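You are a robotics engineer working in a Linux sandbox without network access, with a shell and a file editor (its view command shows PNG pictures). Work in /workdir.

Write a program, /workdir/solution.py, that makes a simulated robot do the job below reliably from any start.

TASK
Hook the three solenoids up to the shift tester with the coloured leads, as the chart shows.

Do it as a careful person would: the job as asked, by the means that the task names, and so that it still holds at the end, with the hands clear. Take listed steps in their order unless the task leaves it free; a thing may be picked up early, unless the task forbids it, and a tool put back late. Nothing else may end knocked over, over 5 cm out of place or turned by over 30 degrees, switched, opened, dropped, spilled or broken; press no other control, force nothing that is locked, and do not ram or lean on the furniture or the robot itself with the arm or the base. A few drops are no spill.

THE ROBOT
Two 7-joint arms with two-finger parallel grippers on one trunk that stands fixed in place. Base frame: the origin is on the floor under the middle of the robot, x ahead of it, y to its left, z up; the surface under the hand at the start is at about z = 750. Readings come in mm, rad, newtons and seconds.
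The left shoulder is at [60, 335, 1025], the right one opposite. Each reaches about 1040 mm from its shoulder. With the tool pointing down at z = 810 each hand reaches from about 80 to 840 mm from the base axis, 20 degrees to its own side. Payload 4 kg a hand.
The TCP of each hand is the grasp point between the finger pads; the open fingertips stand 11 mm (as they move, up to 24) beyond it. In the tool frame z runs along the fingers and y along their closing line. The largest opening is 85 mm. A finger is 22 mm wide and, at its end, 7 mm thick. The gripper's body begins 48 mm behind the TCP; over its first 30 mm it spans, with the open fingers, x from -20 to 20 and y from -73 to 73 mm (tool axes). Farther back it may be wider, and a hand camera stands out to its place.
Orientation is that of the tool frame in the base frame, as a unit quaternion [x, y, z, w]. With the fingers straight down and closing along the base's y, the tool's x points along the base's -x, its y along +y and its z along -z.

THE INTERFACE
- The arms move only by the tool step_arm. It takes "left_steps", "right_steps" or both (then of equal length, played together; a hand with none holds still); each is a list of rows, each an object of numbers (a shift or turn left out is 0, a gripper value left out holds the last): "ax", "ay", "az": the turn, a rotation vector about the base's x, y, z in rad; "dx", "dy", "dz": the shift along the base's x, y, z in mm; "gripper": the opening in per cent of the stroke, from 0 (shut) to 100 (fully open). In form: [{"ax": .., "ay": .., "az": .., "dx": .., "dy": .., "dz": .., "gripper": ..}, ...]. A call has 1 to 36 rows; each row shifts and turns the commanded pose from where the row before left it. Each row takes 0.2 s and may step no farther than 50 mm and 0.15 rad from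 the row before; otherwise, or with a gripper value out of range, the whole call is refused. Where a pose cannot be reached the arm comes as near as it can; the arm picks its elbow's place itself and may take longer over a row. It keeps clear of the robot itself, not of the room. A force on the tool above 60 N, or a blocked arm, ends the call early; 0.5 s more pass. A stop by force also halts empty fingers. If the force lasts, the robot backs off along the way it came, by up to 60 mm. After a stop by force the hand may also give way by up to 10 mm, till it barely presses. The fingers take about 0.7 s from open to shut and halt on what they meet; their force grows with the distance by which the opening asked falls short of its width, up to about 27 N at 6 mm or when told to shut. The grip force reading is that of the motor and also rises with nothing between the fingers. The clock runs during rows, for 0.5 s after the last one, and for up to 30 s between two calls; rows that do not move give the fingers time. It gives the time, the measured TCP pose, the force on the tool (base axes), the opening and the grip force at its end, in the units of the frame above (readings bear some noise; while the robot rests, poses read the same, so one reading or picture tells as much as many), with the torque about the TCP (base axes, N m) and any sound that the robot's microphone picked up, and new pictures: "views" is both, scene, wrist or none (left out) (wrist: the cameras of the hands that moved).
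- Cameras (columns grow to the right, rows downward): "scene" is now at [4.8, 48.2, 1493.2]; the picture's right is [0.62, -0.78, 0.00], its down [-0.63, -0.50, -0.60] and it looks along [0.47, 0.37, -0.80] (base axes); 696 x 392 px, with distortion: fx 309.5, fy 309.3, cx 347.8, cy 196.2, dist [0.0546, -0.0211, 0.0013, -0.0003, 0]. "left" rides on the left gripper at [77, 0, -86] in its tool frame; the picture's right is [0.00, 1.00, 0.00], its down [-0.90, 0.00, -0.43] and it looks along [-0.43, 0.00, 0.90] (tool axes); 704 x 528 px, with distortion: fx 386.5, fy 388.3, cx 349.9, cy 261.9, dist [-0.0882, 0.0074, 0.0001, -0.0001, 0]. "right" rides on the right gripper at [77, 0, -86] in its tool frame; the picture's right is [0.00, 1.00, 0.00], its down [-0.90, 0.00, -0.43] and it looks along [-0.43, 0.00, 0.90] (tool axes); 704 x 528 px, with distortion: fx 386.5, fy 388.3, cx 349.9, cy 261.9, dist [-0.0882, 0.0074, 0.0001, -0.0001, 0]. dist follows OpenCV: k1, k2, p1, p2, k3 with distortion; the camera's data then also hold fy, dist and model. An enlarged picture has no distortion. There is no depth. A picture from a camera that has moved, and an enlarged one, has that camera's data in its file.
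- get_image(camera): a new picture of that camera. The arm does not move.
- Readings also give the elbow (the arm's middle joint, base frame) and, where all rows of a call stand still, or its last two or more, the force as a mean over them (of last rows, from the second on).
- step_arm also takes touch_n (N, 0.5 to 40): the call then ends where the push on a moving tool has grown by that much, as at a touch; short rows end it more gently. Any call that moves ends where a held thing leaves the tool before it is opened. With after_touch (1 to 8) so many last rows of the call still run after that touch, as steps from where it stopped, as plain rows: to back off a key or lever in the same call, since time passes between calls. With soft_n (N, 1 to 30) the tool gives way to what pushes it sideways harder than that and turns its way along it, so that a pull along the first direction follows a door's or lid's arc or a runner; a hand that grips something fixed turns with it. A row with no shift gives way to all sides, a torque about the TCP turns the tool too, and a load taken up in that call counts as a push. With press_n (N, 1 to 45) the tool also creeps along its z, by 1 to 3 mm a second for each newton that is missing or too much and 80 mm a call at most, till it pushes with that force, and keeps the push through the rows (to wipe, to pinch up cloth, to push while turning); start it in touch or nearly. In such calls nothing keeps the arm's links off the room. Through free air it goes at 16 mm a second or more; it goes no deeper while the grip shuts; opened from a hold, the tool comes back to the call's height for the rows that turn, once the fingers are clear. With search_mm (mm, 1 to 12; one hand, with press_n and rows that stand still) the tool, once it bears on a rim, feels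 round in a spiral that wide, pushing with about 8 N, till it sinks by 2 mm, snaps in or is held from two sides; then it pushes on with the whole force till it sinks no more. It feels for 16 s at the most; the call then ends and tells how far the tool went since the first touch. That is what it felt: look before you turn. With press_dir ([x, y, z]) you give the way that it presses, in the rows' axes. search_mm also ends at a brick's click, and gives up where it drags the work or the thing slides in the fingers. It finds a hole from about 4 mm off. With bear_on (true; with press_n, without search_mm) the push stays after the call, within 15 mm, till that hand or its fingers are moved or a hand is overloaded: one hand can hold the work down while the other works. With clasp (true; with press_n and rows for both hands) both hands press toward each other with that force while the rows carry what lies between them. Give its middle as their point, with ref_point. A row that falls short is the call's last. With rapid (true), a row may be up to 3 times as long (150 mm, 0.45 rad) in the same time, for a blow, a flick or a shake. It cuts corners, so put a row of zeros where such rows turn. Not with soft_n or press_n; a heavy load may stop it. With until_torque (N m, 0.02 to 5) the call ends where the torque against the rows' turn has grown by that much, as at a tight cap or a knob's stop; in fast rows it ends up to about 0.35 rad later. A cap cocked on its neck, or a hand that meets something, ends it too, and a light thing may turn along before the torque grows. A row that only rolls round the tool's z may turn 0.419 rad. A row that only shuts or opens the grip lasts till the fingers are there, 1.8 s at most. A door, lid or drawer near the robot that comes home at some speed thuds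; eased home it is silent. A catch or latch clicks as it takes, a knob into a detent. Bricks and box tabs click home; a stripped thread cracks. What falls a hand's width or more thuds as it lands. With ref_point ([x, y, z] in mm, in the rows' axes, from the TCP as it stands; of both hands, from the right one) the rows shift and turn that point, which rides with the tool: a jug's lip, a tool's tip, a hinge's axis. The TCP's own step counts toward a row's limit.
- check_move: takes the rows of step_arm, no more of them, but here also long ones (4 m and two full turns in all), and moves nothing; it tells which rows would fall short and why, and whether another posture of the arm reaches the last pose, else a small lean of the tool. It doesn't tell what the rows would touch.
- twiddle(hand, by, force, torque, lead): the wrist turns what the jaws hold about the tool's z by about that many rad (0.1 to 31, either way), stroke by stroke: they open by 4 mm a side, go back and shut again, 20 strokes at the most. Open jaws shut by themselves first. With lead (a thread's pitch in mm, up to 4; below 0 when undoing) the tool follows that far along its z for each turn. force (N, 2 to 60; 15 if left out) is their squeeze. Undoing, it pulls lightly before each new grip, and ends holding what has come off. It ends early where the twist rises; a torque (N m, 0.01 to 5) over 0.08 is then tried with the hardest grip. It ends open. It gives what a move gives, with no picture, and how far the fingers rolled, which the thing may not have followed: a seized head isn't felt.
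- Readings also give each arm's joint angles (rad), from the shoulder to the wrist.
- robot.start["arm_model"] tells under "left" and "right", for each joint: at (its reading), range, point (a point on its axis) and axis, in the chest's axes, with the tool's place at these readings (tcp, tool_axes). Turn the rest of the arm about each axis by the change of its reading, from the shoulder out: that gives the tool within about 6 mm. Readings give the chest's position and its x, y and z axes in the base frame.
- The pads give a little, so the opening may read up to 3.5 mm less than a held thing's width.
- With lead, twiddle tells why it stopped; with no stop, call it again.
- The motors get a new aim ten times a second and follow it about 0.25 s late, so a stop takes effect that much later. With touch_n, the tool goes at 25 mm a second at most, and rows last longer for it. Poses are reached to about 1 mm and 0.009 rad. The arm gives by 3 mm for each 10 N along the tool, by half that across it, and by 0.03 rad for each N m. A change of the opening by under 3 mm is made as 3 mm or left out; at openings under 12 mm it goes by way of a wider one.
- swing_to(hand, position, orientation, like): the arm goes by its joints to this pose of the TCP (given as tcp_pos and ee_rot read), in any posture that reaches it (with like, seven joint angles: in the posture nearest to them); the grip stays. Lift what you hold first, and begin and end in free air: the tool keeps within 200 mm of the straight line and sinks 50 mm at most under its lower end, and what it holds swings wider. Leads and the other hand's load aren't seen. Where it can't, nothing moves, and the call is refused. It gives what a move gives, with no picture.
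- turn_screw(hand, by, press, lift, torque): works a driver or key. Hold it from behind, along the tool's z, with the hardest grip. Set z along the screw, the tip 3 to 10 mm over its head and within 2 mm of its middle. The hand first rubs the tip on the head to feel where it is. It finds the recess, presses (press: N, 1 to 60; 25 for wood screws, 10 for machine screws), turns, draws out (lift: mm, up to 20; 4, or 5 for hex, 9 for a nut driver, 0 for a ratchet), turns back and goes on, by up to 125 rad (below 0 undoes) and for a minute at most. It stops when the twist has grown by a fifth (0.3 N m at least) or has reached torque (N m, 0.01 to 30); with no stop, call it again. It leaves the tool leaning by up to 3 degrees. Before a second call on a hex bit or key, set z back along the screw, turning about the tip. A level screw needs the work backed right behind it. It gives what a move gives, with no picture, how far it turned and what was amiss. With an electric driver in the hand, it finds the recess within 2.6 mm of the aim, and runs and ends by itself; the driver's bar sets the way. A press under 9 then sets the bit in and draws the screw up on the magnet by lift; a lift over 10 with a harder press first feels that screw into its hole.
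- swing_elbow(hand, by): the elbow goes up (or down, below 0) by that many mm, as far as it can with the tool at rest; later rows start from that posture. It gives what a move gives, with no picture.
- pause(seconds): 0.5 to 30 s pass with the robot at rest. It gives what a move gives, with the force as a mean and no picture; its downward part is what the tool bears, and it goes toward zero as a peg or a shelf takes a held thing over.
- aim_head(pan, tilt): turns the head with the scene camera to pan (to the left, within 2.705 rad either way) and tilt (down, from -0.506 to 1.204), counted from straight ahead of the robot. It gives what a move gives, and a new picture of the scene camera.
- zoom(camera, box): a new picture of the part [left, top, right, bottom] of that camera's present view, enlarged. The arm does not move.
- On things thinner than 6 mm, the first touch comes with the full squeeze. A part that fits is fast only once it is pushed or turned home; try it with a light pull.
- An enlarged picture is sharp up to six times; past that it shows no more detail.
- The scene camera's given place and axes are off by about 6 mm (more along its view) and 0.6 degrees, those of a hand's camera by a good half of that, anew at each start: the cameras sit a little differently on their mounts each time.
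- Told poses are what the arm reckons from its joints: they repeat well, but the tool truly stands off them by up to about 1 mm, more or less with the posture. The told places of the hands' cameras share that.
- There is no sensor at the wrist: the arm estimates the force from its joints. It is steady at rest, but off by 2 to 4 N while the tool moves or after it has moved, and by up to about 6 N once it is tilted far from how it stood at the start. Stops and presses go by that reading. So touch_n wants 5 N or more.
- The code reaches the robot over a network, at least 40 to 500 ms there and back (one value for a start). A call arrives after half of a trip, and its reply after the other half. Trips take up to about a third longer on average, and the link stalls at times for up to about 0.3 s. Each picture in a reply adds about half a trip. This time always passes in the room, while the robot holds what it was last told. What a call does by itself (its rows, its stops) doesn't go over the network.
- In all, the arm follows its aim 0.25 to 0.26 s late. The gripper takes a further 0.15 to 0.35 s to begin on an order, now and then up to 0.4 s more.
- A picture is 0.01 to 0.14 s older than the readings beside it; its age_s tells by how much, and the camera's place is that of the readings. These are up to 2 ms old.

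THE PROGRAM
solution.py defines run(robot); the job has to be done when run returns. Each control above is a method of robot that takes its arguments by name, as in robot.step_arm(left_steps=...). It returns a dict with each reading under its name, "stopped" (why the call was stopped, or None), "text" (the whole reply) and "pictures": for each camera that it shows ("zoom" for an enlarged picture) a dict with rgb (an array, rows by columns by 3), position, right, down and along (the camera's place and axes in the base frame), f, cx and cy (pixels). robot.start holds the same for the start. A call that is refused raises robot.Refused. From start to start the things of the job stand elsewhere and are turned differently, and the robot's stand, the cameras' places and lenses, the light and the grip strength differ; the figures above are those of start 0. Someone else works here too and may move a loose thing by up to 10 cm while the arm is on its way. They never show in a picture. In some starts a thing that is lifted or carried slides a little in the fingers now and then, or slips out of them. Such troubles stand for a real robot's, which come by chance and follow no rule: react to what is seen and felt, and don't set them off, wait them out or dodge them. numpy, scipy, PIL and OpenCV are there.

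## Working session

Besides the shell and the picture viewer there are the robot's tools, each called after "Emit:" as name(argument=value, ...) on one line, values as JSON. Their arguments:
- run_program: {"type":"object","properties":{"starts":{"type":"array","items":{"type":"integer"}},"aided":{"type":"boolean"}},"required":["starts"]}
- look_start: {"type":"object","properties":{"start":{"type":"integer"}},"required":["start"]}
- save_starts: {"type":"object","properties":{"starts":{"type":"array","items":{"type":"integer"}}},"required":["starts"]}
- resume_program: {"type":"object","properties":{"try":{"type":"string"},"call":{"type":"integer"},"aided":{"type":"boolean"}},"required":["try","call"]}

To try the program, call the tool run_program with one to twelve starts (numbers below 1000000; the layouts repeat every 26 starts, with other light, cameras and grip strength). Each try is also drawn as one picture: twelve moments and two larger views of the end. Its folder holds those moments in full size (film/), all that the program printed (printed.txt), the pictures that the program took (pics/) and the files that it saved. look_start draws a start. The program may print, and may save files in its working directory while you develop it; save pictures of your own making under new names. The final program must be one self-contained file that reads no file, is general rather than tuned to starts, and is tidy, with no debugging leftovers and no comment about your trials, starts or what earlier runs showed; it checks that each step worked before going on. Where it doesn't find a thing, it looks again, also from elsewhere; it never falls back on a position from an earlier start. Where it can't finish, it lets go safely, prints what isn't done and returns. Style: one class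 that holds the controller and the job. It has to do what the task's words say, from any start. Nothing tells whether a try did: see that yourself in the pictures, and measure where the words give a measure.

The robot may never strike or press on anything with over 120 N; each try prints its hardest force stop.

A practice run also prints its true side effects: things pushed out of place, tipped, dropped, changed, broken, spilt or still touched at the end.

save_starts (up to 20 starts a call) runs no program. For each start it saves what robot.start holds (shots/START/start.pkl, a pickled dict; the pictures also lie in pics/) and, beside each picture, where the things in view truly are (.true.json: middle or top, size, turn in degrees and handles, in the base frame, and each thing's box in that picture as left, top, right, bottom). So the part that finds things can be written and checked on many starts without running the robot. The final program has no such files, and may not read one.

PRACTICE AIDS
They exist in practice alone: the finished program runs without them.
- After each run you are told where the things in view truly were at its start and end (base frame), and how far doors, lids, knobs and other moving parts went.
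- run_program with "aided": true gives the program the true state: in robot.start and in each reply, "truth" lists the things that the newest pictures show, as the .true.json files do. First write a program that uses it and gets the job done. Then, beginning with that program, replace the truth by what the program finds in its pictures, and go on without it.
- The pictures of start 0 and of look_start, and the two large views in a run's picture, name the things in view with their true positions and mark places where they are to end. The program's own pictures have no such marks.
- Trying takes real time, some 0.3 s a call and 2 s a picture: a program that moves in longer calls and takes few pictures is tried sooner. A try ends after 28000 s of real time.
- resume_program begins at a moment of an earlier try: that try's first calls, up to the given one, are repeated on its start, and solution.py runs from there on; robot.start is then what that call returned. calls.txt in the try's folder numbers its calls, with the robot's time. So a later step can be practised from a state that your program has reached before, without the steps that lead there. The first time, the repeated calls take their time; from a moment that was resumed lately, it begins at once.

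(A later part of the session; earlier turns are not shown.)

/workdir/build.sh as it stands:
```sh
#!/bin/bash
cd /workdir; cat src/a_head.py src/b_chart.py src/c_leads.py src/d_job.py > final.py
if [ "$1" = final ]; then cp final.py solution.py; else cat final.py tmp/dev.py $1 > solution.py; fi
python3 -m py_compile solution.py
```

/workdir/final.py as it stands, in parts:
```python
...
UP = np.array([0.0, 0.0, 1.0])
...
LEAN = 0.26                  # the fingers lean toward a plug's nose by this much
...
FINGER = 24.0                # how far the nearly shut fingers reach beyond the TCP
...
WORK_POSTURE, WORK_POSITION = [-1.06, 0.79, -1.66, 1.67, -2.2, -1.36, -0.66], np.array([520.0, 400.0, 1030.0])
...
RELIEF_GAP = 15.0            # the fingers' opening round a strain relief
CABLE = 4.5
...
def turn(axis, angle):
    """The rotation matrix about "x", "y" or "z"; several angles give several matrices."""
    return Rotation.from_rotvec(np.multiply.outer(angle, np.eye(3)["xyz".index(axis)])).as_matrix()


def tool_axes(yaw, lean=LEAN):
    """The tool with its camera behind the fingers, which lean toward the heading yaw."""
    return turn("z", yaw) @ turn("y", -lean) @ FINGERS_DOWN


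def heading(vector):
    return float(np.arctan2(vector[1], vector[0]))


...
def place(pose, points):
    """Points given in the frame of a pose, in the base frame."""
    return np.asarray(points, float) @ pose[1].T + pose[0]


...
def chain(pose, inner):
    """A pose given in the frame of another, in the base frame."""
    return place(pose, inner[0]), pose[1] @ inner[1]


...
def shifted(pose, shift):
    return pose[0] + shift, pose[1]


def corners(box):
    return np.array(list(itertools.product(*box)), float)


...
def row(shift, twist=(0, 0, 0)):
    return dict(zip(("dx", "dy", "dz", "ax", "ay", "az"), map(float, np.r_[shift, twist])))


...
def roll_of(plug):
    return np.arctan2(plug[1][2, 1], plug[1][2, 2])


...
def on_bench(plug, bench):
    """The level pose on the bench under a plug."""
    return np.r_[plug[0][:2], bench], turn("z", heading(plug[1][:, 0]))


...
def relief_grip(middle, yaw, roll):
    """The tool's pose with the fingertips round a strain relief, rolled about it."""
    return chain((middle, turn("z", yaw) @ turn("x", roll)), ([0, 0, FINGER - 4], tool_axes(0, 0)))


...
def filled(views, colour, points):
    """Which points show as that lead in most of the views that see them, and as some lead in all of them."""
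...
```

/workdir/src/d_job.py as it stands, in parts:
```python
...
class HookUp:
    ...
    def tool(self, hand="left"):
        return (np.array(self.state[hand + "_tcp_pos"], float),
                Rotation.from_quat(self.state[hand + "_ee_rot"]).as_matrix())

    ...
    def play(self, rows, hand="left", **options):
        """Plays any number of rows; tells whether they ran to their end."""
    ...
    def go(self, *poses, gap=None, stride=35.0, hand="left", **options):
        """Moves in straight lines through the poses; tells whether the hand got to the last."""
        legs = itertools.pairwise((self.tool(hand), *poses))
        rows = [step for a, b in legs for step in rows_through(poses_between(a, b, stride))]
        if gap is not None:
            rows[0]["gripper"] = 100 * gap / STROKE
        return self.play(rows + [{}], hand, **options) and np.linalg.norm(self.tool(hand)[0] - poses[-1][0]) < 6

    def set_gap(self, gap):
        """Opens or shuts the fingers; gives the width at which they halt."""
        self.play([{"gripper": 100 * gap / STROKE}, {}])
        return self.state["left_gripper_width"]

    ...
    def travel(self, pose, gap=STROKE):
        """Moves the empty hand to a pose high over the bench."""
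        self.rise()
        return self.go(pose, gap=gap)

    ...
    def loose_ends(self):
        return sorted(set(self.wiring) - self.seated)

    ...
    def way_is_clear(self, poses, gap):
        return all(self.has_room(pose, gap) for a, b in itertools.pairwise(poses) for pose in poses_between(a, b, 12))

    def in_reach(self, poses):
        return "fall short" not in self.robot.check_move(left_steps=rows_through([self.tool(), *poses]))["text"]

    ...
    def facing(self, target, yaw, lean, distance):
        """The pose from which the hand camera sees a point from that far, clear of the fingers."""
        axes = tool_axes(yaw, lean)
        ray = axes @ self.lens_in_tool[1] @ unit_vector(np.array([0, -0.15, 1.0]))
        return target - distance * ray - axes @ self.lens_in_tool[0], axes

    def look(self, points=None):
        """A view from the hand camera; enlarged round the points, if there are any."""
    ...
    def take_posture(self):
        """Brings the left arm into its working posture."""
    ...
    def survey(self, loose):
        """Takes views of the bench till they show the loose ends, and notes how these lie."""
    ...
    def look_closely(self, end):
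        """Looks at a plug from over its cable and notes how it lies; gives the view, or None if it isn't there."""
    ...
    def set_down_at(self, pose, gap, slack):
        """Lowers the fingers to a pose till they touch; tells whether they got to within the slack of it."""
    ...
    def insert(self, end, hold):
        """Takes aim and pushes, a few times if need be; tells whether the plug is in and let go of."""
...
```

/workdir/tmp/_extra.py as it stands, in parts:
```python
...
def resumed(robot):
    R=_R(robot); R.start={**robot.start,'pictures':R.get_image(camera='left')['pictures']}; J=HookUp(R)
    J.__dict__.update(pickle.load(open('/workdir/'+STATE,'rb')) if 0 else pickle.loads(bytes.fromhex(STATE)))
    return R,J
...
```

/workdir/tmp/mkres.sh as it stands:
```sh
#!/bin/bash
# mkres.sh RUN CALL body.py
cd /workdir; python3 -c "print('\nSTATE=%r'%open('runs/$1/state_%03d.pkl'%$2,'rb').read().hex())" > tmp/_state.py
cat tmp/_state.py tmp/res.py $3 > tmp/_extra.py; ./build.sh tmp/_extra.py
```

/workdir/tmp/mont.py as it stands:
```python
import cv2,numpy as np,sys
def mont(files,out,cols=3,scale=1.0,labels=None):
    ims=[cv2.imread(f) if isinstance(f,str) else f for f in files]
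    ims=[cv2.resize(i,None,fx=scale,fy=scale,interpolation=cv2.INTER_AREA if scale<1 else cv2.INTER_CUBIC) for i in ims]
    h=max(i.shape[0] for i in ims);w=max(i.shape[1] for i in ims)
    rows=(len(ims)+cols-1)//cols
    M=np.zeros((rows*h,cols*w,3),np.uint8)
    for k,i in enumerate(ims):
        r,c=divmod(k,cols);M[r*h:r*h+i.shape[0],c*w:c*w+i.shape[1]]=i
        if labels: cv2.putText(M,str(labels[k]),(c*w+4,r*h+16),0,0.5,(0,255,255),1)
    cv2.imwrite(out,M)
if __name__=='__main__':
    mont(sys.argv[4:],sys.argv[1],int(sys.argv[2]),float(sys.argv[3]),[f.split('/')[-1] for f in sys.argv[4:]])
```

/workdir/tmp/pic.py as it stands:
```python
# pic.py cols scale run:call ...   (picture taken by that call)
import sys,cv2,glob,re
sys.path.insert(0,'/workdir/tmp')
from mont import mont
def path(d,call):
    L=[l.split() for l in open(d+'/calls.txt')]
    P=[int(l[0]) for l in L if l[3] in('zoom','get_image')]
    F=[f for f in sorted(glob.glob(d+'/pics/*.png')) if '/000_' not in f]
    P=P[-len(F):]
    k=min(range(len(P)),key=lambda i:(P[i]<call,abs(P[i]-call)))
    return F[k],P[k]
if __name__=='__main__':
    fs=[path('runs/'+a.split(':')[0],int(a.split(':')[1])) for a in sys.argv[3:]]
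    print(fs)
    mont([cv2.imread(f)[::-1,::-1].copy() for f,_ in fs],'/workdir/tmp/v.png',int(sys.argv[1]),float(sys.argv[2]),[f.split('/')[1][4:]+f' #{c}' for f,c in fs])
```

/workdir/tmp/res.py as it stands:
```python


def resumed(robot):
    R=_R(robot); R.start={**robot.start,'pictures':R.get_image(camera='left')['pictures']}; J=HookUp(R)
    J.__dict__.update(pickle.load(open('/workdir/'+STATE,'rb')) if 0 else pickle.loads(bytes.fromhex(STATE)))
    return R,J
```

```bash
cd /workdir && cat > tmp/x5.py <<'E'
def run(robot):
    R,J=resumed(robot)
    for (x,y) in ((472,316),(500,150),(480,600),(540,450)):
      for yaw in (-2.2,-1.76,-1.2,-0.6,0,0.6,1.2,1.76,2.2):
        plug=(np.array([x,y,758.6]),turn('z',yaw)@turn('x',np.pi/2))
        J.travel(J.facing(plug[0],yaw,LEAN,240))
        relief=place(plug,[-27,0,0]); out=[]
        for side in (1,-1):
            for flip in (0,1):
                course=yaw-flip*np.copysign(np.pi,yaw); s=side*(-1)**flip
                way=[relief_grip(relief+lift*UP,course,s*roll) for lift,roll in ((0,-0.45),(20,-0.2),(10,0.95))]
                away = shifted(way[-1], 15 * UP - 30 * way[-1][1][:, 2])
                c=J.way_is_clear(way,RELIEF_GAP)
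                out.append(f"s{side:+d}f{flip}:"+('ok ' if c and J.in_reach([*way,away]) else 'far' if c else 'hit' if abs(course)<2.6 else '---'))
        print(x,y,yaw,*out)
E
tmp/mkres.sh 030_start104 0 tmp/x5.py
```

```text
(no output)
```

Emit:
resume_program(try="runs/030_start104", call=192)

```text
start 104: the program ran to its end; ended at 396 s after 126 calls; force stops 0; side effects: none; picture: runs/033_start104/film.png
truly, at the start (base frame, mm): red test lead middle [593.0, 517.0, 753.0]; red round-pin plug middle [538.0, 719.0, 757.0], turned 12.0 degrees; red flat connector middle [649.0, 316.0, 757.0], turned -168.0 degrees; yellow test lead middle [598.0, 385.0, 754.0]; yellow round-pin plug middle [629.0, 593.0, 757.0], turned -10.0 degrees; yellow flat connector middle [574.0, 176.0, 757.0], turned 173.0 degrees; blue test lead middle [552.0, 383.0, 753.0]; blue round-pin plug middle [594.0, 586.0, 758.0], turned -18.0 degrees; blue flat connector middle [534.0, 174.0, 757.0], turned 176.0 degrees; scored rotor middle [570.0, -30.0, 787.0], turned -90.0 degrees; flange nut middle [550.0, -160.0, 801.0], turned -90.0 degrees; pump cover middle [550.0, -210.0, 799.0], turned -90.0 degrees; new rotor middle [550.0, -210.0, 796.0], turned -90.0 degrees
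truly, at the end (base frame, mm): red test lead middle [530.0, 520.0, 760.0]; red round-pin plug middle [536.0, 728.0, 757.0], turned 103.0 degrees; red flat connector middle [473.0, 318.0, 760.0], turned -117.0 degrees; yellow test lead middle [561.0, 411.0, 777.0]; yellow round-pin plug middle [646.0, 545.0, 798.0], turned -90.0 degrees; yellow flat connector middle [645.0, 270.0, 798.0], turned -90.0 degrees; blue test lead middle [540.0, 440.0, 774.0]; blue round-pin plug middle [646.0, 500.0, 798.0], turned -90.0 degrees; blue flat connector middle [645.0, 360.0, 798.0], turned -90.0 degrees; hook-up chart middle [889.0, 419.0, 908.0], turned -91.0 degrees; pump cover middle [550.0, -210.0, 799.0], turned -90.0 degrees; scrap tray middle [570.0, -410.0, 766.0], turned -90.0 degrees; new rotor middle [550.0, -210.0, 796.0], turned -90.0 degrees; flange nut middle [550.0, -160.0, 801.0], turned -90.0 degrees
472 316 -2.2 s+1f0:ok  s+1f1:far s-1f0:hit s-1f1:hit
472 316 -1.76 s+1f0:far s+1f1:far s-1f0:hit s-1f1:hit
472 316 -1.2 s+1f0:far s+1f1:far s-1f0:hit s-1f1:hit
472 316 -0.6 s+1f0:ok  s+1f1:ok  s-1f0:ok  s-1f1:ok 
472 316 0 s+1f0:ok  s+1f1:--- s-1f0:ok  s-1f1:---
472 316 0.6 s+1f0:ok  s+1f1:ok  s-1f0:ok  s-1f1:far
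472 316 1.2 s+1f0:hit s+1f1:hit s-1f0:far s-1f1:far
472 316 1.76 s+1f0:hit s+1f1:hit s-1f0:far s-1f1:far
472 316 2.2 s+1f0:hit s+1f1:hit s-1f0:far s-1f1:far
500 150 -2.2 s+1f0:far s+1f1:far s-1f0:far s-1f1:far
500 150 -1.76 s+1f0:far s+1f1:far s-1f0:far s-1f1:far
500 150 -1.2 s+1f0:ok  s+1f1:far s-1f0:hit s-1f1:hit
500 150 -0.6 s+1f0:ok  s+1f1:ok  s-1f0:ok  s-1f1:far
500 150 0 s+1f0:ok  s+1f1:--- s-1f0:ok  s-1f1:---
500 150 0.6 s+1f0:far s+1f1:far s-1f0:ok  s-1f1:far
500 150 1.2 s+1f0:far s+1f1:far s-1f0:far s-1f1:far
500 150 1.76 s+1f0:far s+1f1:far s-1f0:ok  s-1f1:far
500 150 2.2 s+1f0:ok  s+1f1:ok  s-1f0:far s-1f1:far
480 600 -2.2 s+1f0:ok  s+1f1:far s-1f0:hit s-1f1:hit
480 600 -1.76 s+1f0:ok  s+1f1:far s-1f0:hit s-1f1:hit
480 600 -1.2 s+1f0:ok  s+1f1:far s-1f0:far s-1f1:far
480 600 -0.6 s+1f0:ok  s+1f1:far s-1f0:far s-1f1:far
480 600 0 s+1f0:ok  s+1f1:--- s-1f0:ok  s-1f1:---
480 600 0.6 s+1f0:ok  s+1f1:ok  s-1f0:ok  s-1f1:far
480 600 1.2 s+1f0:hit s+1f1:hit s-1f0:ok  s-1f1:far
480 600 1.76 s+1f0:hit s+1f1:hit s-1f0:ok  s-1f1:far
480 600 2.2 s+1f0:hit s+1f1:far s-1f0:far s-1f1:far
540 450 -2.2 s+1f0:hit s+1f1:far s-1f0:hit s-1f1:hit
540 450 -1.76 s+1f0:hit s+1f1:hit s-1f0:hit s-1f1:hit
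540 450 -1.2 s+1f0:hit s+1f1:hit s-1f0:hit s-1f1:hit
540 450 -0.6 s+1f0:ok  s+1f1:far s-1f0:hit s-1f1:hit
540 450 0 s+1f0:ok  s+1f1:--- s-1f0:ok  s-1f1:---
540 450 0.6 s+1f0:hit s+1f1:hit s-1f0:ok  s-1f1:far
540 450 1.2 s+1f0:hit s+1f1:hit s-1f0:hit s-1f1:hit
540 450 1.76 s+1f0:hit s+1f1:hit s-1f0:hit s-1f1:hit
540 450 2.2 s+1f0:hit s+1f1:hit s-1f0:hit s-1f1:hit
```

```bash
cd /workdir && python3 - <<'E'
import sys; sys.path.insert(0,'tmp')
from pic import path
for c in range(255,400,4): print(c,path('runs/030_start104',c),end='; ')
E
echo; grep -n swing_to runs/030_start104/calls.txt | tr '\n' ';'
cat > tmp/x6.py <<'E'
def try_roll(J,stages,side):
    end=('red','flat'); J.survey(J.loose_ends()); J.look_closely(end)
    plug=J.plugs[end]; relief, yaw = place(plug, [-27, 0, 0]), heading(plug[1][:, 0])
    print('before',yaw,roll_of(plug))
    way=[relief_grip(relief+lift*UP,course,side*roll) for lift,course,roll in stages(yaw)]
    away = shifted(way[-1], 15 * UP - 30 * way[-1][1][:, 2])
    print(J.way_is_clear(way,RELIEF_GAP),J.in_reach([*way,away]))
    if not(J.way_is_clear(way,RELIEF_GAP) and J.in_reach([*way,away])): return
    if J.set_down_at(way[0], RELIEF_GAP, slack=4) and J.set_gap(0) > CABLE - 2:
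        J.go(*way[1:], touch_n=10)
    J.look(place(J.tool(),corners([(-70,70),(-60,60),(24,24)])))
    J.set_gap(RELIEF_GAP)
    J.look(place(J.tool(),corners([(-70,70),(-60,60),(24,24)])))
    J.go(shifted(J.tool(), away[0] - way[-1][0]), touch_n=10)
    J.look(place(J.tool(),corners([(-70,70),(-60,60),(64,64)])))
    J.travel((WORK_POSITION, tool_axes(0))); J.take_posture()
    J.survey(J.loose_ends()); J.look_closely(end)
    plug=J.plugs[end]; print('after',heading(plug[1][:, 0]),roll_of(plug))
def run(robot):
    R,J=resumed(robot)
    try_roll(J,lambda yaw:((0,yaw,-0.45),(20,yaw,0.45),(20,yaw/3,0.95),(10,0,0.95)),1)
E
tmp/mkres.sh 030_start104 0 tmp/x6.py
```

```text
255 ('runs/030_start104/pics/303_left.png', 264); 259 ('runs/030_start104/pics/303_left.png', 264); 263 ('runs/030_start104/pics/303_left.png', 264); 267 ('runs/030_start104/pics/307_left.png', 268); 271 ('runs/030_start104/pics/324_left.png', 284); 275 ('runs/030_start104/pics/324_left.png', 284); 279 ('runs/030_start104/pics/324_left.png', 284); 283 ('runs/030_start104/pics/324_left.png', 284); 287 ('runs/030_start104/pics/328_left.png', 288); 291 ('runs/030_start104/pics/333_left.png', 292); 295 ('runs/030_start104/pics/350_left.png', 308); 299 ('runs/030_start104/pics/350_left.png', 308); 303 ('runs/030_start104/pics/350_left.png', 308); 307 ('runs/030_start104/pics/350_left.png', 308); 311 ('runs/030_start104/pics/354_left.png', 312); 315 ('runs/030_start104/pics/371_left.png', 328); 319 ('runs/030_start104/pics/371_left.png', 328); 323 ('runs/030_start104/pics/371_left.png', 328); 327 ('runs/030_start104/pics/371_left.png', 328); 331 ('runs/030_start104/pics/375_left.png', 332); 335 ('runs/030_start104/pics/392_left.png', 348); 339 ('runs/030_start104/pics/392_left.png', 348); 343 ('runs/030_start104/pics/392_left.png',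 348); 347 ('runs/030_start104/pics/392_left.png', 348); 351 ('runs/030_start104/pics/396_left.png', 352); 355 ('runs/030_start104/pics/413_left.png', 368); 359 ('runs/030_start104/pics/413_left.png', 368); 363 ('runs/030_start104/pics/413_left.png', 368); 367 ('runs/030_start104/pics/413_left.png', 368); 371 ('runs/030_start104/pics/417_left.png', 372); 375 ('runs/030_start104/pics/430_zoom.png', 384); 379 ('runs/030_start104/pics/430_zoom.png', 384); 383 ('runs/030_start104/pics/430_zoom.png', 384); 387 ('runs/030_start104/pics/444_zoom.png', 398); 391 ('runs/030_start104/pics/444_zoom.png', 398); 395 ('runs/030_start104/pics/444_zoom.png', 398); 399 ('runs/030_start104/pics/445_zoom.png', 399); 
2:2 13.6 s swing_to;213:213 330.5 s swing_to;282:282 458.3 s swing_to;306:306 499.0 s swing_to;326:326 531.0 s swing_to;346:346 563.9 s swing_to;366:366 597.0 s swing_to;452:452 716.6 s swing_to;472:472 748.5 s swing_to;509:509 814.8 s swing_to;529:529 847.6 s swing_to;586:586 938.1 s swing_to;604:604 964.2 s swing_to;624:624 997.4 s swing_to;644:644 1031.2 s swing_to;699:699 1126.2 s swing_to;717:717 1153.0 s swing_to;
```

Emit:
resume_program(try="runs/030_start104", call=192)

```text
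start 104: the program ran to its end; ended at 344 s after 33 calls; force stops 0; side effects: none; picture: runs/034_start104/film.png
truly, at the start (base frame, mm): red test lead middle [593.0, 517.0, 753.0]; red round-pin plug middle [538.0, 719.0, 757.0], turned 12.0 degrees; red flat connector middle [649.0, 316.0, 757.0], turned -168.0 degrees; yellow test lead middle [598.0, 385.0, 754.0]; yellow round-pin plug middle [629.0, 593.0, 757.0], turned -10.0 degrees; yellow flat connector middle [574.0, 176.0, 757.0], turned 173.0 degrees; blue test lead middle [552.0, 383.0, 753.0]; blue round-pin plug middle [594.0, 586.0, 758.0], turned -18.0 degrees; blue flat connector middle [534.0, 174.0, 757.0], turned 176.0 degrees; scored rotor middle [570.0, -30.0, 787.0], turned -90.0 degrees; flange nut middle [550.0, -160.0, 801.0], turned -90.0 degrees; pump cover middle [550.0, -210.0, 799.0], turned -90.0 degrees; new rotor middle [550.0, -210.0, 796.0], turned -90.0 degrees
truly, at the end (base frame, mm): red test lead middle [526.0, 486.0, 758.0]; red round-pin plug middle [529.0, 692.0, 757.0], turned -173.0 degrees; red flat connector middle [498.0, 285.0, 758.0], turned 19.0 degrees; yellow test lead middle [563.0, 411.0, 773.0]; yellow round-pin plug middle [646.0, 545.0, 798.0], turned -90.0 degrees; yellow flat connector middle [645.0, 270.0, 798.0], turned -90.0 degrees; blue test lead middle [540.0, 441.0, 774.0]; blue round-pin plug middle [646.0, 500.0, 798.0], turned -90.0 degrees; blue flat connector middle [645.0, 360.0, 798.0], turned -90.0 degrees; scored rotor middle [570.0, -30.0, 787.0], turned -90.0 degrees; pump cover middle [550.0, -210.0, 799.0], turned -90.0 degrees; scrap tray middle [570.0, -410.0, 766.0], turned -90.0 degrees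; new rotor middle [550.0, -210.0, 796.0], turned -90.0 degrees; hook-up chart middle [889.0, 419.0, 908.0], turned -91.0 degrees; flange nut middle [550.0, -160.0, 801.0], turned -90.0 degrees
before -1.7615926535897932 1.5707963267948963
True True
after -1.2415926535897932 -1.7763568394002505e-15
```

```bash
cd /workdir && python3 - <<'E'
s=open('tmp/x6.py').read()
s=s[:s.index('def run')]+'''def run(robot):
    R,J=resumed(robot)
    try_roll(J,lambda yaw:((0,yaw,-0.45),(20,yaw,0.45),(20,0.5,0.95),(10,-0.6,0.95)),1)
'''
open('tmp/x7.py','w').write(s)
E
tmp/mkres.sh 030_start104 0 tmp/x7.py
```

```text
(no output)
```

Emit:
resume_program(try="runs/030_start104", call=326)

```text
start 104: the program ran to its end; ended at 580 s after 33 calls; force stops 0; side effects: none; picture: runs/035_start104/film.png
truly, at the start (base frame, mm): red test lead middle [593.0, 517.0, 753.0]; red round-pin plug middle [538.0, 719.0, 757.0], turned 12.0 degrees; red flat connector middle [649.0, 316.0, 757.0], turned -168.0 degrees; yellow test lead middle [598.0, 385.0, 754.0]; yellow round-pin plug middle [629.0, 593.0, 757.0], turned -10.0 degrees; yellow flat connector middle [574.0, 176.0, 757.0], turned 173.0 degrees; blue test lead middle [552.0, 383.0, 753.0]; blue round-pin plug middle [594.0, 586.0, 758.0], turned -18.0 degrees; blue flat connector middle [534.0, 174.0, 757.0], turned 176.0 degrees; scored rotor middle [570.0, -30.0, 787.0], turned -90.0 degrees; flange nut middle [550.0, -160.0, 801.0], turned -90.0 degrees; pump cover middle [550.0, -210.0, 799.0], turned -90.0 degrees; new rotor middle [550.0, -210.0, 796.0], turned -90.0 degrees
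truly, at the end (base frame, mm): red test lead middle [527.0, 487.0, 759.0]; red round-pin plug middle [526.0, 693.0, 757.0], turned 162.0 degrees; red flat connector middle [526.0, 303.0, 761.0], turned 61.0 degrees; yellow test lead middle [562.0, 411.0, 774.0]; yellow round-pin plug middle [646.0, 545.0, 798.0], turned -90.0 degrees; yellow flat connector middle [645.0, 270.0, 798.0], turned -90.0 degrees; blue test lead middle [540.0, 442.0, 773.0]; blue round-pin plug middle [646.0, 500.0, 798.0], turned -90.0 degrees; blue flat connector middle [645.0, 360.0, 798.0], turned -90.0 degrees; scored rotor middle [570.0, -30.0, 787.0], turned -90.0 degrees; hook-up chart middle [889.0, 419.0, 908.0], turned -91.0 degrees; pump cover middle [550.0, -210.0, 799.0], turned -90.0 degrees; scrap tray middle [570.0, -410.0, 766.0], turned -90.0 degrees; new rotor middle [550.0, -210.0, 796.0], turned -90.0 degrees; flange nut middle [550.0, -160.0, 801.0], turned -90.0 degrees
before -0.881592653589793 1.4726215563702154
True True
after -0.5015926535897932 -1.374446785945538
```

```bash
cd /workdir && python3 tmp/pic.py 3 0.7 035_start104:1 >/dev/null; python3 - <<'E'
import sys,cv2,glob
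sys.path.insert(0,'tmp')
from mont import mont
fs=sorted(glob.glob('runs/035_start104/pics/*.png'))[-12:]
fs=[f for f in fs if '/000' not in f]
mont([cv2.imread(f)[::-1,::-1].copy() for f in fs],'tmp/v.png',4,0.62,[f[-12:] for f in fs])
E
cut -c1-150 runs/035_start104/log.txt | sed -n '14,36p'
```

```text
#10 check_move
#11 check_move
#12 545s p[523.1, 344.2, 889.2] F[0.4, -0.2, 0.3] w15.1/0.0 
#13 546s p[523.7, 346.2, 840.0] F[0.9, -0.8, 0.5] w15.1/0.0 
#14 549s p[517.9, 341.1, 786.4] F[0.7, 0.0, -0.5] w15.1/0.1 
#15 550s p[514.6, 338.8, 777.1] F[0.6, 0.0, 1.0] w15.1/0.1 
#16 552s p[514.6, 338.8, 777.1] F[0.7, -0.2, 0.7] w7.9/29.0 
#17 559s p[498.2, 319.7, 779.5] F[0.4, 1.5, 0.3] w7.9/28.5 
#18 zoom
#19 561s p[498.4, 319.6, 779.5] F[0.5, 1.5, 0.3] w14.4/0.2 
#20 zoom
#21 563s p[484.7, 300.0, 812.4] F[-0.8, 1.4, 0.2] w14.4/0.0 
#22 zoom
#23 565s p[484.7, 299.7, 889.0] F[-0.4, 2.7, -0.7] w14.4/0.1 
#24 568s p[520.4, 400.2, 1029.7] F[0.7, 0.2, 0.0] w85.3/0.2 
#25 570s p[520.3, 399.9, 1030.2] F[-0.8, 0.4, 0.8] w85.3/0.1  [-1.07  0.76 -1.63  1.67 -2.23 -1.33 -0.64]
> survey  
  #26 571s p[437.7, 429.7, 1088.5] F[0.6, 0.4, 0.3] w85.3/0.1 
  #27 get_image
  #28 573s p[358.4, 599.9, 1078.4] F[0.4, 0.7, 0.1] w85.3/0.1 
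  #29 get_image
  #30 577s p[488.5, 259.0, 1058.3] F[0.5, 0.5, -0.5] w85.3/0.0 
  #31 get_image
```

View /workdir/tmp/v.png

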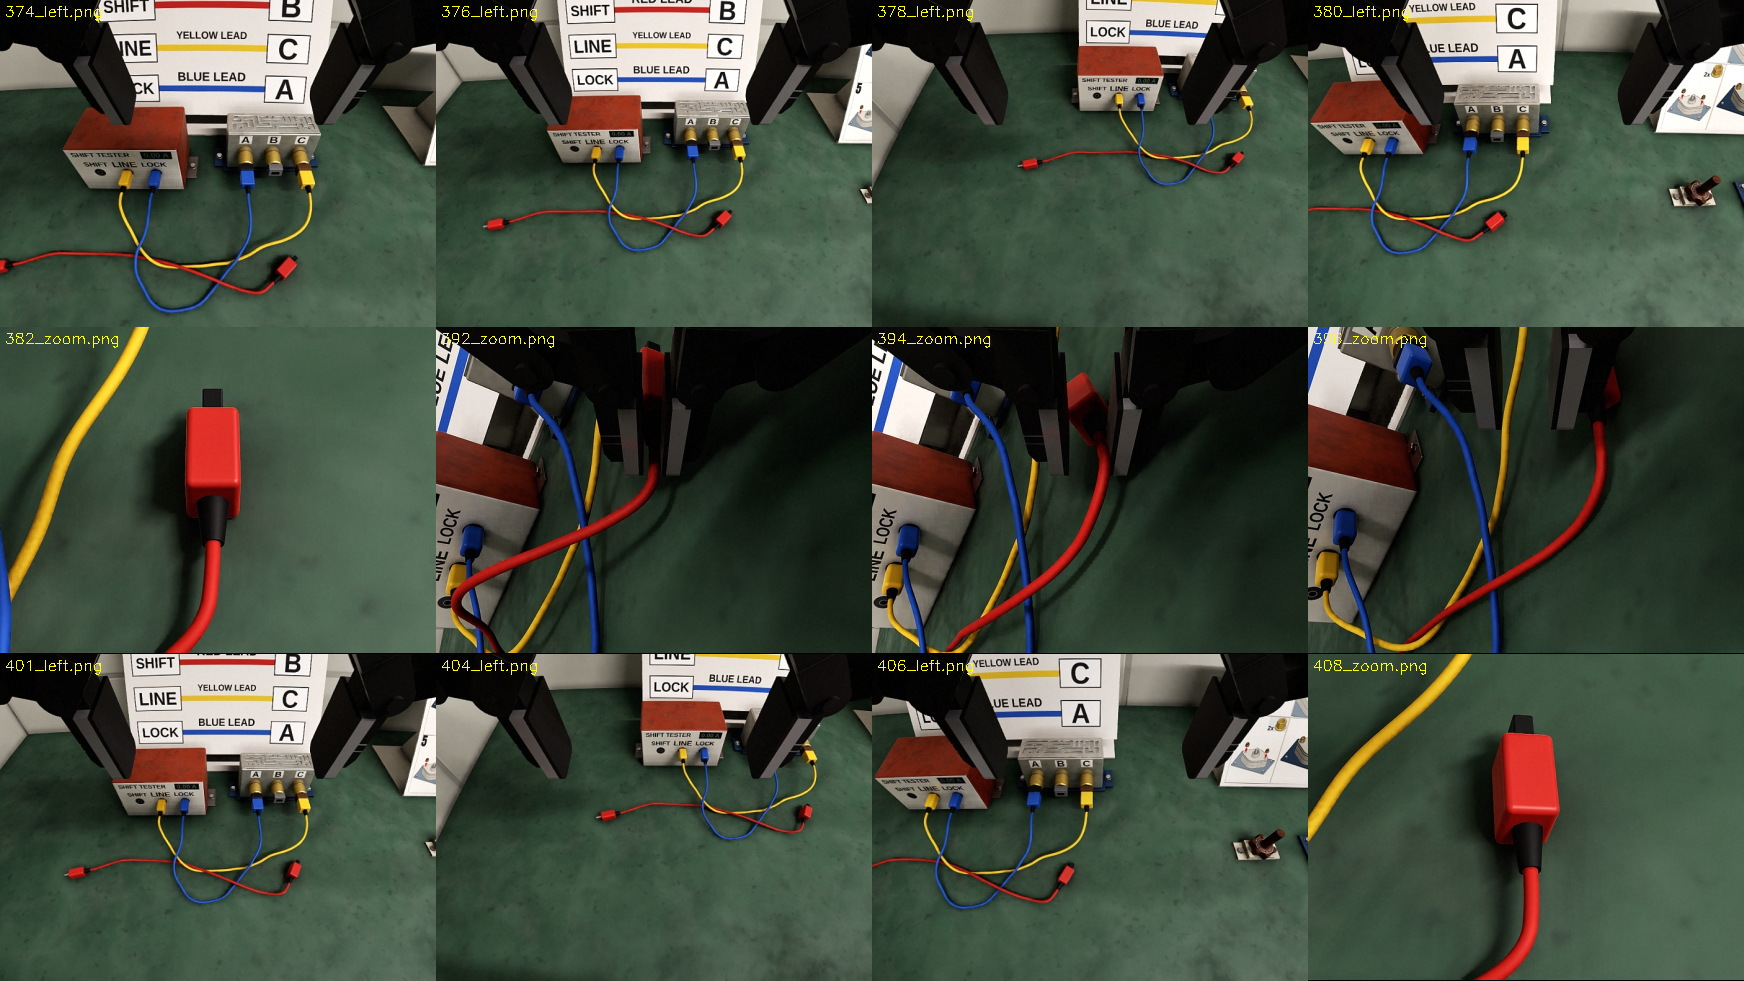

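```bash
cd /workdir && python3 - <<'E'
s=open('tmp/x6.py').read()
s=s[:s.index('def run')]+'''def run(robot):
    R,J=resumed(robot)
    def stages(yaw):
        plug=J.plugs['red','flat']
        a=np.arange(-1.6,1.61,0.04)
        ring=place(on_bench(plug,J.bench+CABLE/2),np.c_[-29-50*np.cos(a),-50*np.sin(a),0*a])
        hit=filled(J.views[-1:],'red',ring); print(a[hit])
        bend=np.median(a[hit]); st=yaw+1.5*bend
        return ((0,yaw,-0.45),(8,st,-0.45),(20,st,0.45),(20,st/3,0.95),(10,0,0.95))
    try_roll(J,stages,1)
'''
open('tmp/x7.py','w').write(s)
E
tmp/mkres.sh 030_start104 0 tmp/x7.py
```

```text
(no output)
```

Emit:
resume_program(try="runs/030_start104", call=326)

```text
start 104: the program crashed; ended at 541 s after 9 calls; force stops 0; side effects: none; picture: runs/036_start104/film.png
truly, at the start (base frame, mm): red test lead middle [593.0, 517.0, 753.0]; red round-pin plug middle [538.0, 719.0, 757.0], turned 12.0 degrees; red flat connector middle [649.0, 316.0, 757.0], turned -168.0 degrees; yellow test lead middle [598.0, 385.0, 754.0]; yellow round-pin plug middle [629.0, 593.0, 757.0], turned -10.0 degrees; yellow flat connector middle [574.0, 176.0, 757.0], turned 173.0 degrees; blue test lead middle [552.0, 383.0, 753.0]; blue round-pin plug middle [594.0, 586.0, 758.0], turned -18.0 degrees; blue flat connector middle [534.0, 174.0, 757.0], turned 176.0 degrees; scored rotor middle [570.0, -30.0, 787.0], turned -90.0 degrees; flange nut middle [550.0, -160.0, 801.0], turned -90.0 degrees; pump cover middle [550.0, -210.0, 799.0], turned -90.0 degrees; new rotor middle [550.0, -210.0, 796.0], turned -90.0 degrees
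truly, at the end (base frame, mm): red test lead middle [529.0, 512.0, 760.0]; red round-pin plug middle [518.0, 720.0, 757.0], turned 136.0 degrees; red flat connector middle [525.0, 314.0, 760.0], turned -95.0 degrees; yellow test lead middle [561.0, 411.0, 776.0]; yellow round-pin plug middle [646.0, 545.0, 798.0], turned -90.0 degrees; yellow flat connector middle [645.0, 270.0, 798.0], turned -90.0 degrees; blue test lead middle [540.0, 441.0, 773.0]; blue round-pin plug middle [646.0, 500.0, 798.0], turned -90.0 degrees; blue flat connector middle [645.0, 360.0, 798.0], turned -90.0 degrees; hook-up chart middle [889.0, 419.0, 908.0], turned -91.0 degrees; scored rotor middle [570.0, -30.0, 787.0], turned -90.0 degrees; pump cover middle [550.0, -210.0, 799.0], turned -90.0 degrees; scrap tray middle [570.0, -410.0, 766.0], turned -90.0 degrees; new rotor middle [550.0, -210.0, 796.0], turned -90.0 degrees; flange nut middle [550.0, -160.0, 801.0], turned -90.0 degrees
before -0.841592653589793 1.5707963267948963
[]
  return _methods._mean(a, axis=axis, dtype=dtype,
  ret = ret.dtype.type(ret / rcount)
  r = _umath_linalg.det(a, signature=signature)
Traceback (most recent call last):
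  File "solution.py", line 1313, in run
    try_roll(J,stages,1)
    ~~~~~~~~^^^^^^^^^^^^
  File "solution.py", line 1292, in try_roll
    print(J.way_is_clear(way,RELIEF_GAP),J.in_reach([*way,away]))
          ~~~~~~~~~~~~~~^^^^^^^^^^^^^^^^
  File "solution.py", line 736, in way_is_clear
    return all(self.has_room(pose, gap) for a, b in itertools.pairwise(poses) for pose in poses_between(a, b, 12))
  File "solution.py", line 736, in <genexpr>
    return all(self.has_room(pose, gap) for a, b in itertools.pairwise(poses) for pose in poses_between(a, b, 12))
                                                                                          ~~~~~~~~~~~~~^^^^^^^^^^
  File "solution.py", line 116, in poses_between
    tilt = Rotation.from_matrix(turn("z", -yaws[1]) @ end[1] @ upright.T).as_rotvec()
           ~~~~~~~~~~~~~~~~~~~~^^^^^^^^^^^^^^^^^^^^^^^^^^^^^^^^^^^^^^^^^^
  File "scipy/spatial/transform/_rotation.pyx", line 1159, in scipy.spatial.transform._rotation.Rotation.from_matrix
numpy.linalg.LinAlgError: SVD did not converge
```

```bash
cd /workdir && sed -i 's/filled(J.views\[-1:\]/filled(J.views[:-1]/; s/bend=np.median(a\[hit\])/bend=np.median(a[hit]) if hit.any() else -0.8/' tmp/x7.py && tmp/mkres.sh 030_start104 0 tmp/x7.py
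```

```text
(no output)
```

Emit:
resume_program(try="runs/030_start104", call=326)

```text
start 104: the program ran to its end; ended at 580 s after 34 calls; force stops 0; side effects: none; picture: runs/037_start104/film.png
truly, at the start (base frame, mm): red test lead middle [593.0, 517.0, 753.0]; red round-pin plug middle [538.0, 719.0, 757.0], turned 12.0 degrees; red flat connector middle [649.0, 316.0, 757.0], turned -168.0 degrees; yellow test lead middle [598.0, 385.0, 754.0]; yellow round-pin plug middle [629.0, 593.0, 757.0], turned -10.0 degrees; yellow flat connector middle [574.0, 176.0, 757.0], turned 173.0 degrees; blue test lead middle [552.0, 383.0, 753.0]; blue round-pin plug middle [594.0, 586.0, 758.0], turned -18.0 degrees; blue flat connector middle [534.0, 174.0, 757.0], turned 176.0 degrees; scored rotor middle [570.0, -30.0, 787.0], turned -90.0 degrees; flange nut middle [550.0, -160.0, 801.0], turned -90.0 degrees; pump cover middle [550.0, -210.0, 799.0], turned -90.0 degrees; new rotor middle [550.0, -210.0, 796.0], turned -90.0 degrees
truly, at the end (base frame, mm): red test lead middle [529.0, 492.0, 760.0]; red round-pin plug middle [523.0, 701.0, 757.0], turned 154.0 degrees; red flat connector middle [542.0, 301.0, 761.0], turned 57.0 degrees; yellow test lead middle [562.0, 411.0, 775.0]; yellow round-pin plug middle [646.0, 545.0, 798.0], turned -90.0 degrees; yellow flat connector middle [645.0, 270.0, 798.0], turned -90.0 degrees; blue test lead middle [540.0, 442.0, 773.0]; blue round-pin plug middle [646.0, 500.0, 798.0], turned -90.0 degrees; blue flat connector middle [645.0, 360.0, 798.0], turned -90.0 degrees; scored rotor middle [570.0, -30.0, 787.0], turned -90.0 degrees; hook-up chart middle [889.0, 419.0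, 908.0], turned -91.0 degrees; pump cover middle [550.0, -210.0, 799.0], turned -90.0 degrees; scrap tray middle [570.0, -410.0, 766.0], turned -90.0 degrees; new rotor middle [550.0, -210.0, 796.0], turned -90.0 degrees; flange nut middle [550.0, -160.0, 801.0], turned -90.0 degrees
before -0.881592653589793 1.4726215563702154
[-0.72 -0.68 -0.64]
True True
after -0.5815926535897933 -1.472621556370219
```

```bash
cd /workdir && cat > tmp/x8.py <<'E'
def run(robot):
    R,J=resumed(robot); end=('red','flat')
    def snap(): J.look(place(J.tool(),corners([(-30,30),(-30,30),(24,24)])))
    for h,gap in ((0.45,30),(0.6,27)):
        J.survey(J.loose_ends()); J.look_closely(end); plug=J.plugs[end]; r=roll_of(plug); s=np.sign(r)
        level=on_bench(plug,plug[0][2])
        height=FINGER+(J.bench-plug[0][2]+(gap/2+6.5)*np.sin(h))/np.cos(h)
        def hand(roll,dz=0): return chain((level[0]+dz*UP,level[1]@turn('x',roll)),([-3,0,height],tool_axes(0,0)))
        print('roll',r,J.set_down_at(hand(s*h),gap,6)); snap()
        print('w',J.set_gap(0)); snap()
        J.go(hand(s*h,10),hand(-s*0.35,10),stride=10); print('w',J.state['left_gripper_width']); snap()
        J.go(hand(-s*0.35,-3),stride=2,touch_n=6); J.play([{}]*12,press_n=26); print('w',J.state['left_gripper_width'],J.tool()[0]); snap()
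        J.go(shifted(J.tool(),8*UP),hand(0,6),stride=10); J.go(hand(0,-6),stride=2,touch_n=6); J.play([{}]*12,press_n=26); print('w',J.state['left_gripper_width'],J.tool()[0]); 
        J.play([row(2*UP)]*4+[{}]); snap(); J.set_gap(35)
E
tmp/mkres.sh 030_start104 0 tmp/x8.py
```

```text
(no output)
```

Emit:
resume_program(try="runs/030_start104", call=326)

```text
start 104: the program ran to its end; ended at 608 s after 54 calls; force stops 0; side effects: none; picture: runs/038_start104/film.png
truly, at the start (base frame, mm): red test lead middle [593.0, 517.0, 753.0]; red round-pin plug middle [538.0, 719.0, 757.0], turned 12.0 degrees; red flat connector middle [649.0, 316.0, 757.0], turned -168.0 degrees; yellow test lead middle [598.0, 385.0, 754.0]; yellow round-pin plug middle [629.0, 593.0, 757.0], turned -10.0 degrees; yellow flat connector middle [574.0, 176.0, 757.0], turned 173.0 degrees; blue test lead middle [552.0, 383.0, 753.0]; blue round-pin plug middle [594.0, 586.0, 758.0], turned -18.0 degrees; blue flat connector middle [534.0, 174.0, 757.0], turned 176.0 degrees; scored rotor middle [570.0, -30.0, 787.0], turned -90.0 degrees; flange nut middle [550.0, -160.0, 801.0], turned -90.0 degrees; pump cover middle [550.0, -210.0, 799.0], turned -90.0 degrees; new rotor middle [550.0, -210.0, 796.0], turned -90.0 degrees
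truly, at the end (base frame, mm): red test lead middle [525.0, 501.0, 760.0]; red round-pin plug middle [520.0, 711.0, 757.0], turned 111.0 degrees; red flat connector middle [521.0, 304.0, 760.0], turned -76.0 degrees; yellow test lead middle [561.0, 411.0, 776.0]; yellow round-pin plug middle [646.0, 545.0, 798.0], turned -90.0 degrees; yellow flat connector middle [645.0, 270.0, 798.0], turned -90.0 degrees; blue test lead middle [540.0, 441.0, 773.0]; blue round-pin plug middle [646.0, 500.0, 798.0], turned -90.0 degrees; blue flat connector middle [645.0, 360.0, 798.0], turned -90.0 degrees; scored rotor middle [570.0, -30.0, 787.0], turned -90.0 degrees; hook-up chart middle [889.0, 419.0, 908.0], turned -91.0 degrees; pump cover middle [550.0, -210.0, 799.0], turned -90.0 degrees; scrap tray middle [570.0, -410.0, 766.0], turned -90.0 degrees; new rotor middle [550.0, -210.0, 796.0], turned -90.0 degrees; flange nut middle [550.0, -160.0, 801.0], turned -90.0 degrees
roll 1.5707963267948963 True
w 17.3
w 14.8
w 15.1 [528.9 317.9 784.2]
w 14.8 [522.1 310.2 783.1]
roll 1.4726215563702154 True
w 18.0
w 15.8
w 15.1 [524.6 310.5 784.9]
w 14.8 [519.1 305.1 784.5]
```

```bash
cd /workdir && cat > tmp/x9.py <<'E'
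def run(robot):
    R,J=resumed(robot); side=1
    end=('red','flat'); J.survey(J.loose_ends()); J.look_closely(end)
    plug=J.plugs[end]; relief, yaw = place(plug, [-27, 0, 0]), heading(plug[1][:, 0])
    print('before',yaw,roll_of(plug))
    st=-1.9; d=turn('z',st)[:,0]
    way=[relief_grip(relief+lift*UP+drag*d,course,side*roll) for lift,drag,course,roll in ((0,0,yaw,-0.45),(20,0,st,-0.45),(20,100,st,-0.45),(20,100,st,0.45),(20,100,st/3,0.95),(10,100,0,0.95))]
    away = shifted(way[-1], 15 * UP - 30 * way[-1][1][:, 2])
    print(J.way_is_clear(way,RELIEF_GAP),J.in_reach([*way,away]))
    if not(J.way_is_clear(way,RELIEF_GAP) and J.in_reach([*way,away])): return
    if J.set_down_at(way[0], RELIEF_GAP, slack=4) and J.set_gap(0) > CABLE - 2:
        for w in way[1:]: J.go(w, touch_n=10); J.look()
    J.set_gap(RELIEF_GAP)
    J.go(shifted(J.tool(), away[0] - way[-1][0]), touch_n=10)
    J.travel((WORK_POSITION, tool_axes(0))); J.take_posture()
    J.survey(J.loose_ends()); J.look_closely(end)
    plug=J.plugs[end]; print('after',heading(plug[1][:, 0]),roll_of(plug))
E
tmp/mkres.sh 030_start104 0 tmp/x9.py
```

```text
(no output)
```

Emit:
resume_program(try="runs/030_start104", call=326)

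```text
start 104: the program ran to its end; ended at 589 s after 39 calls; force stops 0; side effects: none; picture: runs/039_start104/film.png
truly, at the start (base frame, mm): red test lead middle [593.0, 517.0, 753.0]; red round-pin plug middle [538.0, 719.0, 757.0], turned 12.0 degrees; red flat connector middle [649.0, 316.0, 757.0], turned -168.0 degrees; yellow test lead middle [598.0, 385.0, 754.0]; yellow round-pin plug middle [629.0, 593.0, 757.0], turned -10.0 degrees; yellow flat connector middle [574.0, 176.0, 757.0], turned 173.0 degrees; blue test lead middle [552.0, 383.0, 753.0]; blue round-pin plug middle [594.0, 586.0, 758.0], turned -18.0 degrees; blue flat connector middle [534.0, 174.0, 757.0], turned 176.0 degrees; scored rotor middle [570.0, -30.0, 787.0], turned -90.0 degrees; flange nut middle [550.0, -160.0, 801.0], turned -90.0 degrees; pump cover middle [550.0, -210.0, 799.0], turned -90.0 degrees; new rotor middle [550.0, -210.0, 796.0], turned -90.0 degrees
truly, at the end (base frame, mm): red test lead middle [502.0, 397.0, 759.0]; red round-pin plug middle [537.0, 599.0, 757.0], turned 159.0 degrees; red flat connector middle [503.0, 224.0, 760.0], turned 53.0 degrees; yellow test lead middle [562.0, 411.0, 773.0]; yellow round-pin plug middle [646.0, 545.0, 798.0], turned -90.0 degrees; yellow flat connector middle [645.0, 270.0, 798.0], turned -90.0 degrees; blue test lead middle [540.0, 441.0, 774.0]; blue round-pin plug middle [646.0, 500.0, 798.0], turned -90.0 degrees; blue flat connector middle [645.0, 360.0, 798.0], turned -90.0 degrees; hook-up chart middle [889.0, 419.0, 908.0], turned -91.0 degrees; pump cover middle [550.0, -210.0, 799.0], turned -90.0 degrees; scrap tray middle [570.0, -410.0, 766.0], turned -90.0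 degrees; new rotor middle [550.0, -210.0, 796.0], turned -90.0 degrees; flange nut middle [550.0, -160.0, 801.0], turned -90.0 degrees
before -0.861592653589793 1.4726215563702154
True True
after 1.6600000000000001 -1.5707963267948963
```

```bash
cd /workdir && python3 - <<'E'
import sys,cv2,glob
sys.path.insert(0,'tmp')
from mont import mont
fs=sorted(glob.glob('runs/039_start104/pics/*.png'))[-12:]
fs=[f for f in fs if '/000' not in f]
mont([cv2.imread(f)[::-1,::-1].copy() for f in fs],'tmp/v.png',4,0.62,[f[-12:] for f in fs])
E
grep -A3 look_closely runs/039_start104/log.txt | tail -8 | cut -c1-200; grep "< survey" runs/039_start104/log.txt
```

```text
#10 check_move
#11 check_move
#12 544s p[522.6, 344.6, 889.3] F[1.4, -0.4, 0.4] w15.1/0.0 
--
> look_closely (red, flat) 
  #38 589s p[537.9, 567.5, 898.8] F[1.2, 0.7, 0.5] w85.3/0.1 
  #39 zoom
< look_closely None <[534.5, 598.2, 758.6] ypr[1.66, 0.0, -1.571]> crowd 0
< survey view view view {('red', 'round'):<[517.1, 719.1, 756.1] ypr[1.78, 0.0, 0.0]>, ('red', 'flat'):<[525.6, 312.8, 758.6] ypr[-0.842, 0.0, 1.571]>} 
< survey view view view {('red', 'round'):<[504.3, 221.6, 756.1] ypr[-0.322, 0.0, 0.0]>, ('red', 'flat'):<[534.5, 598.2, 758.6] ypr[1.66, 0.0, -1.571]>} 
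```

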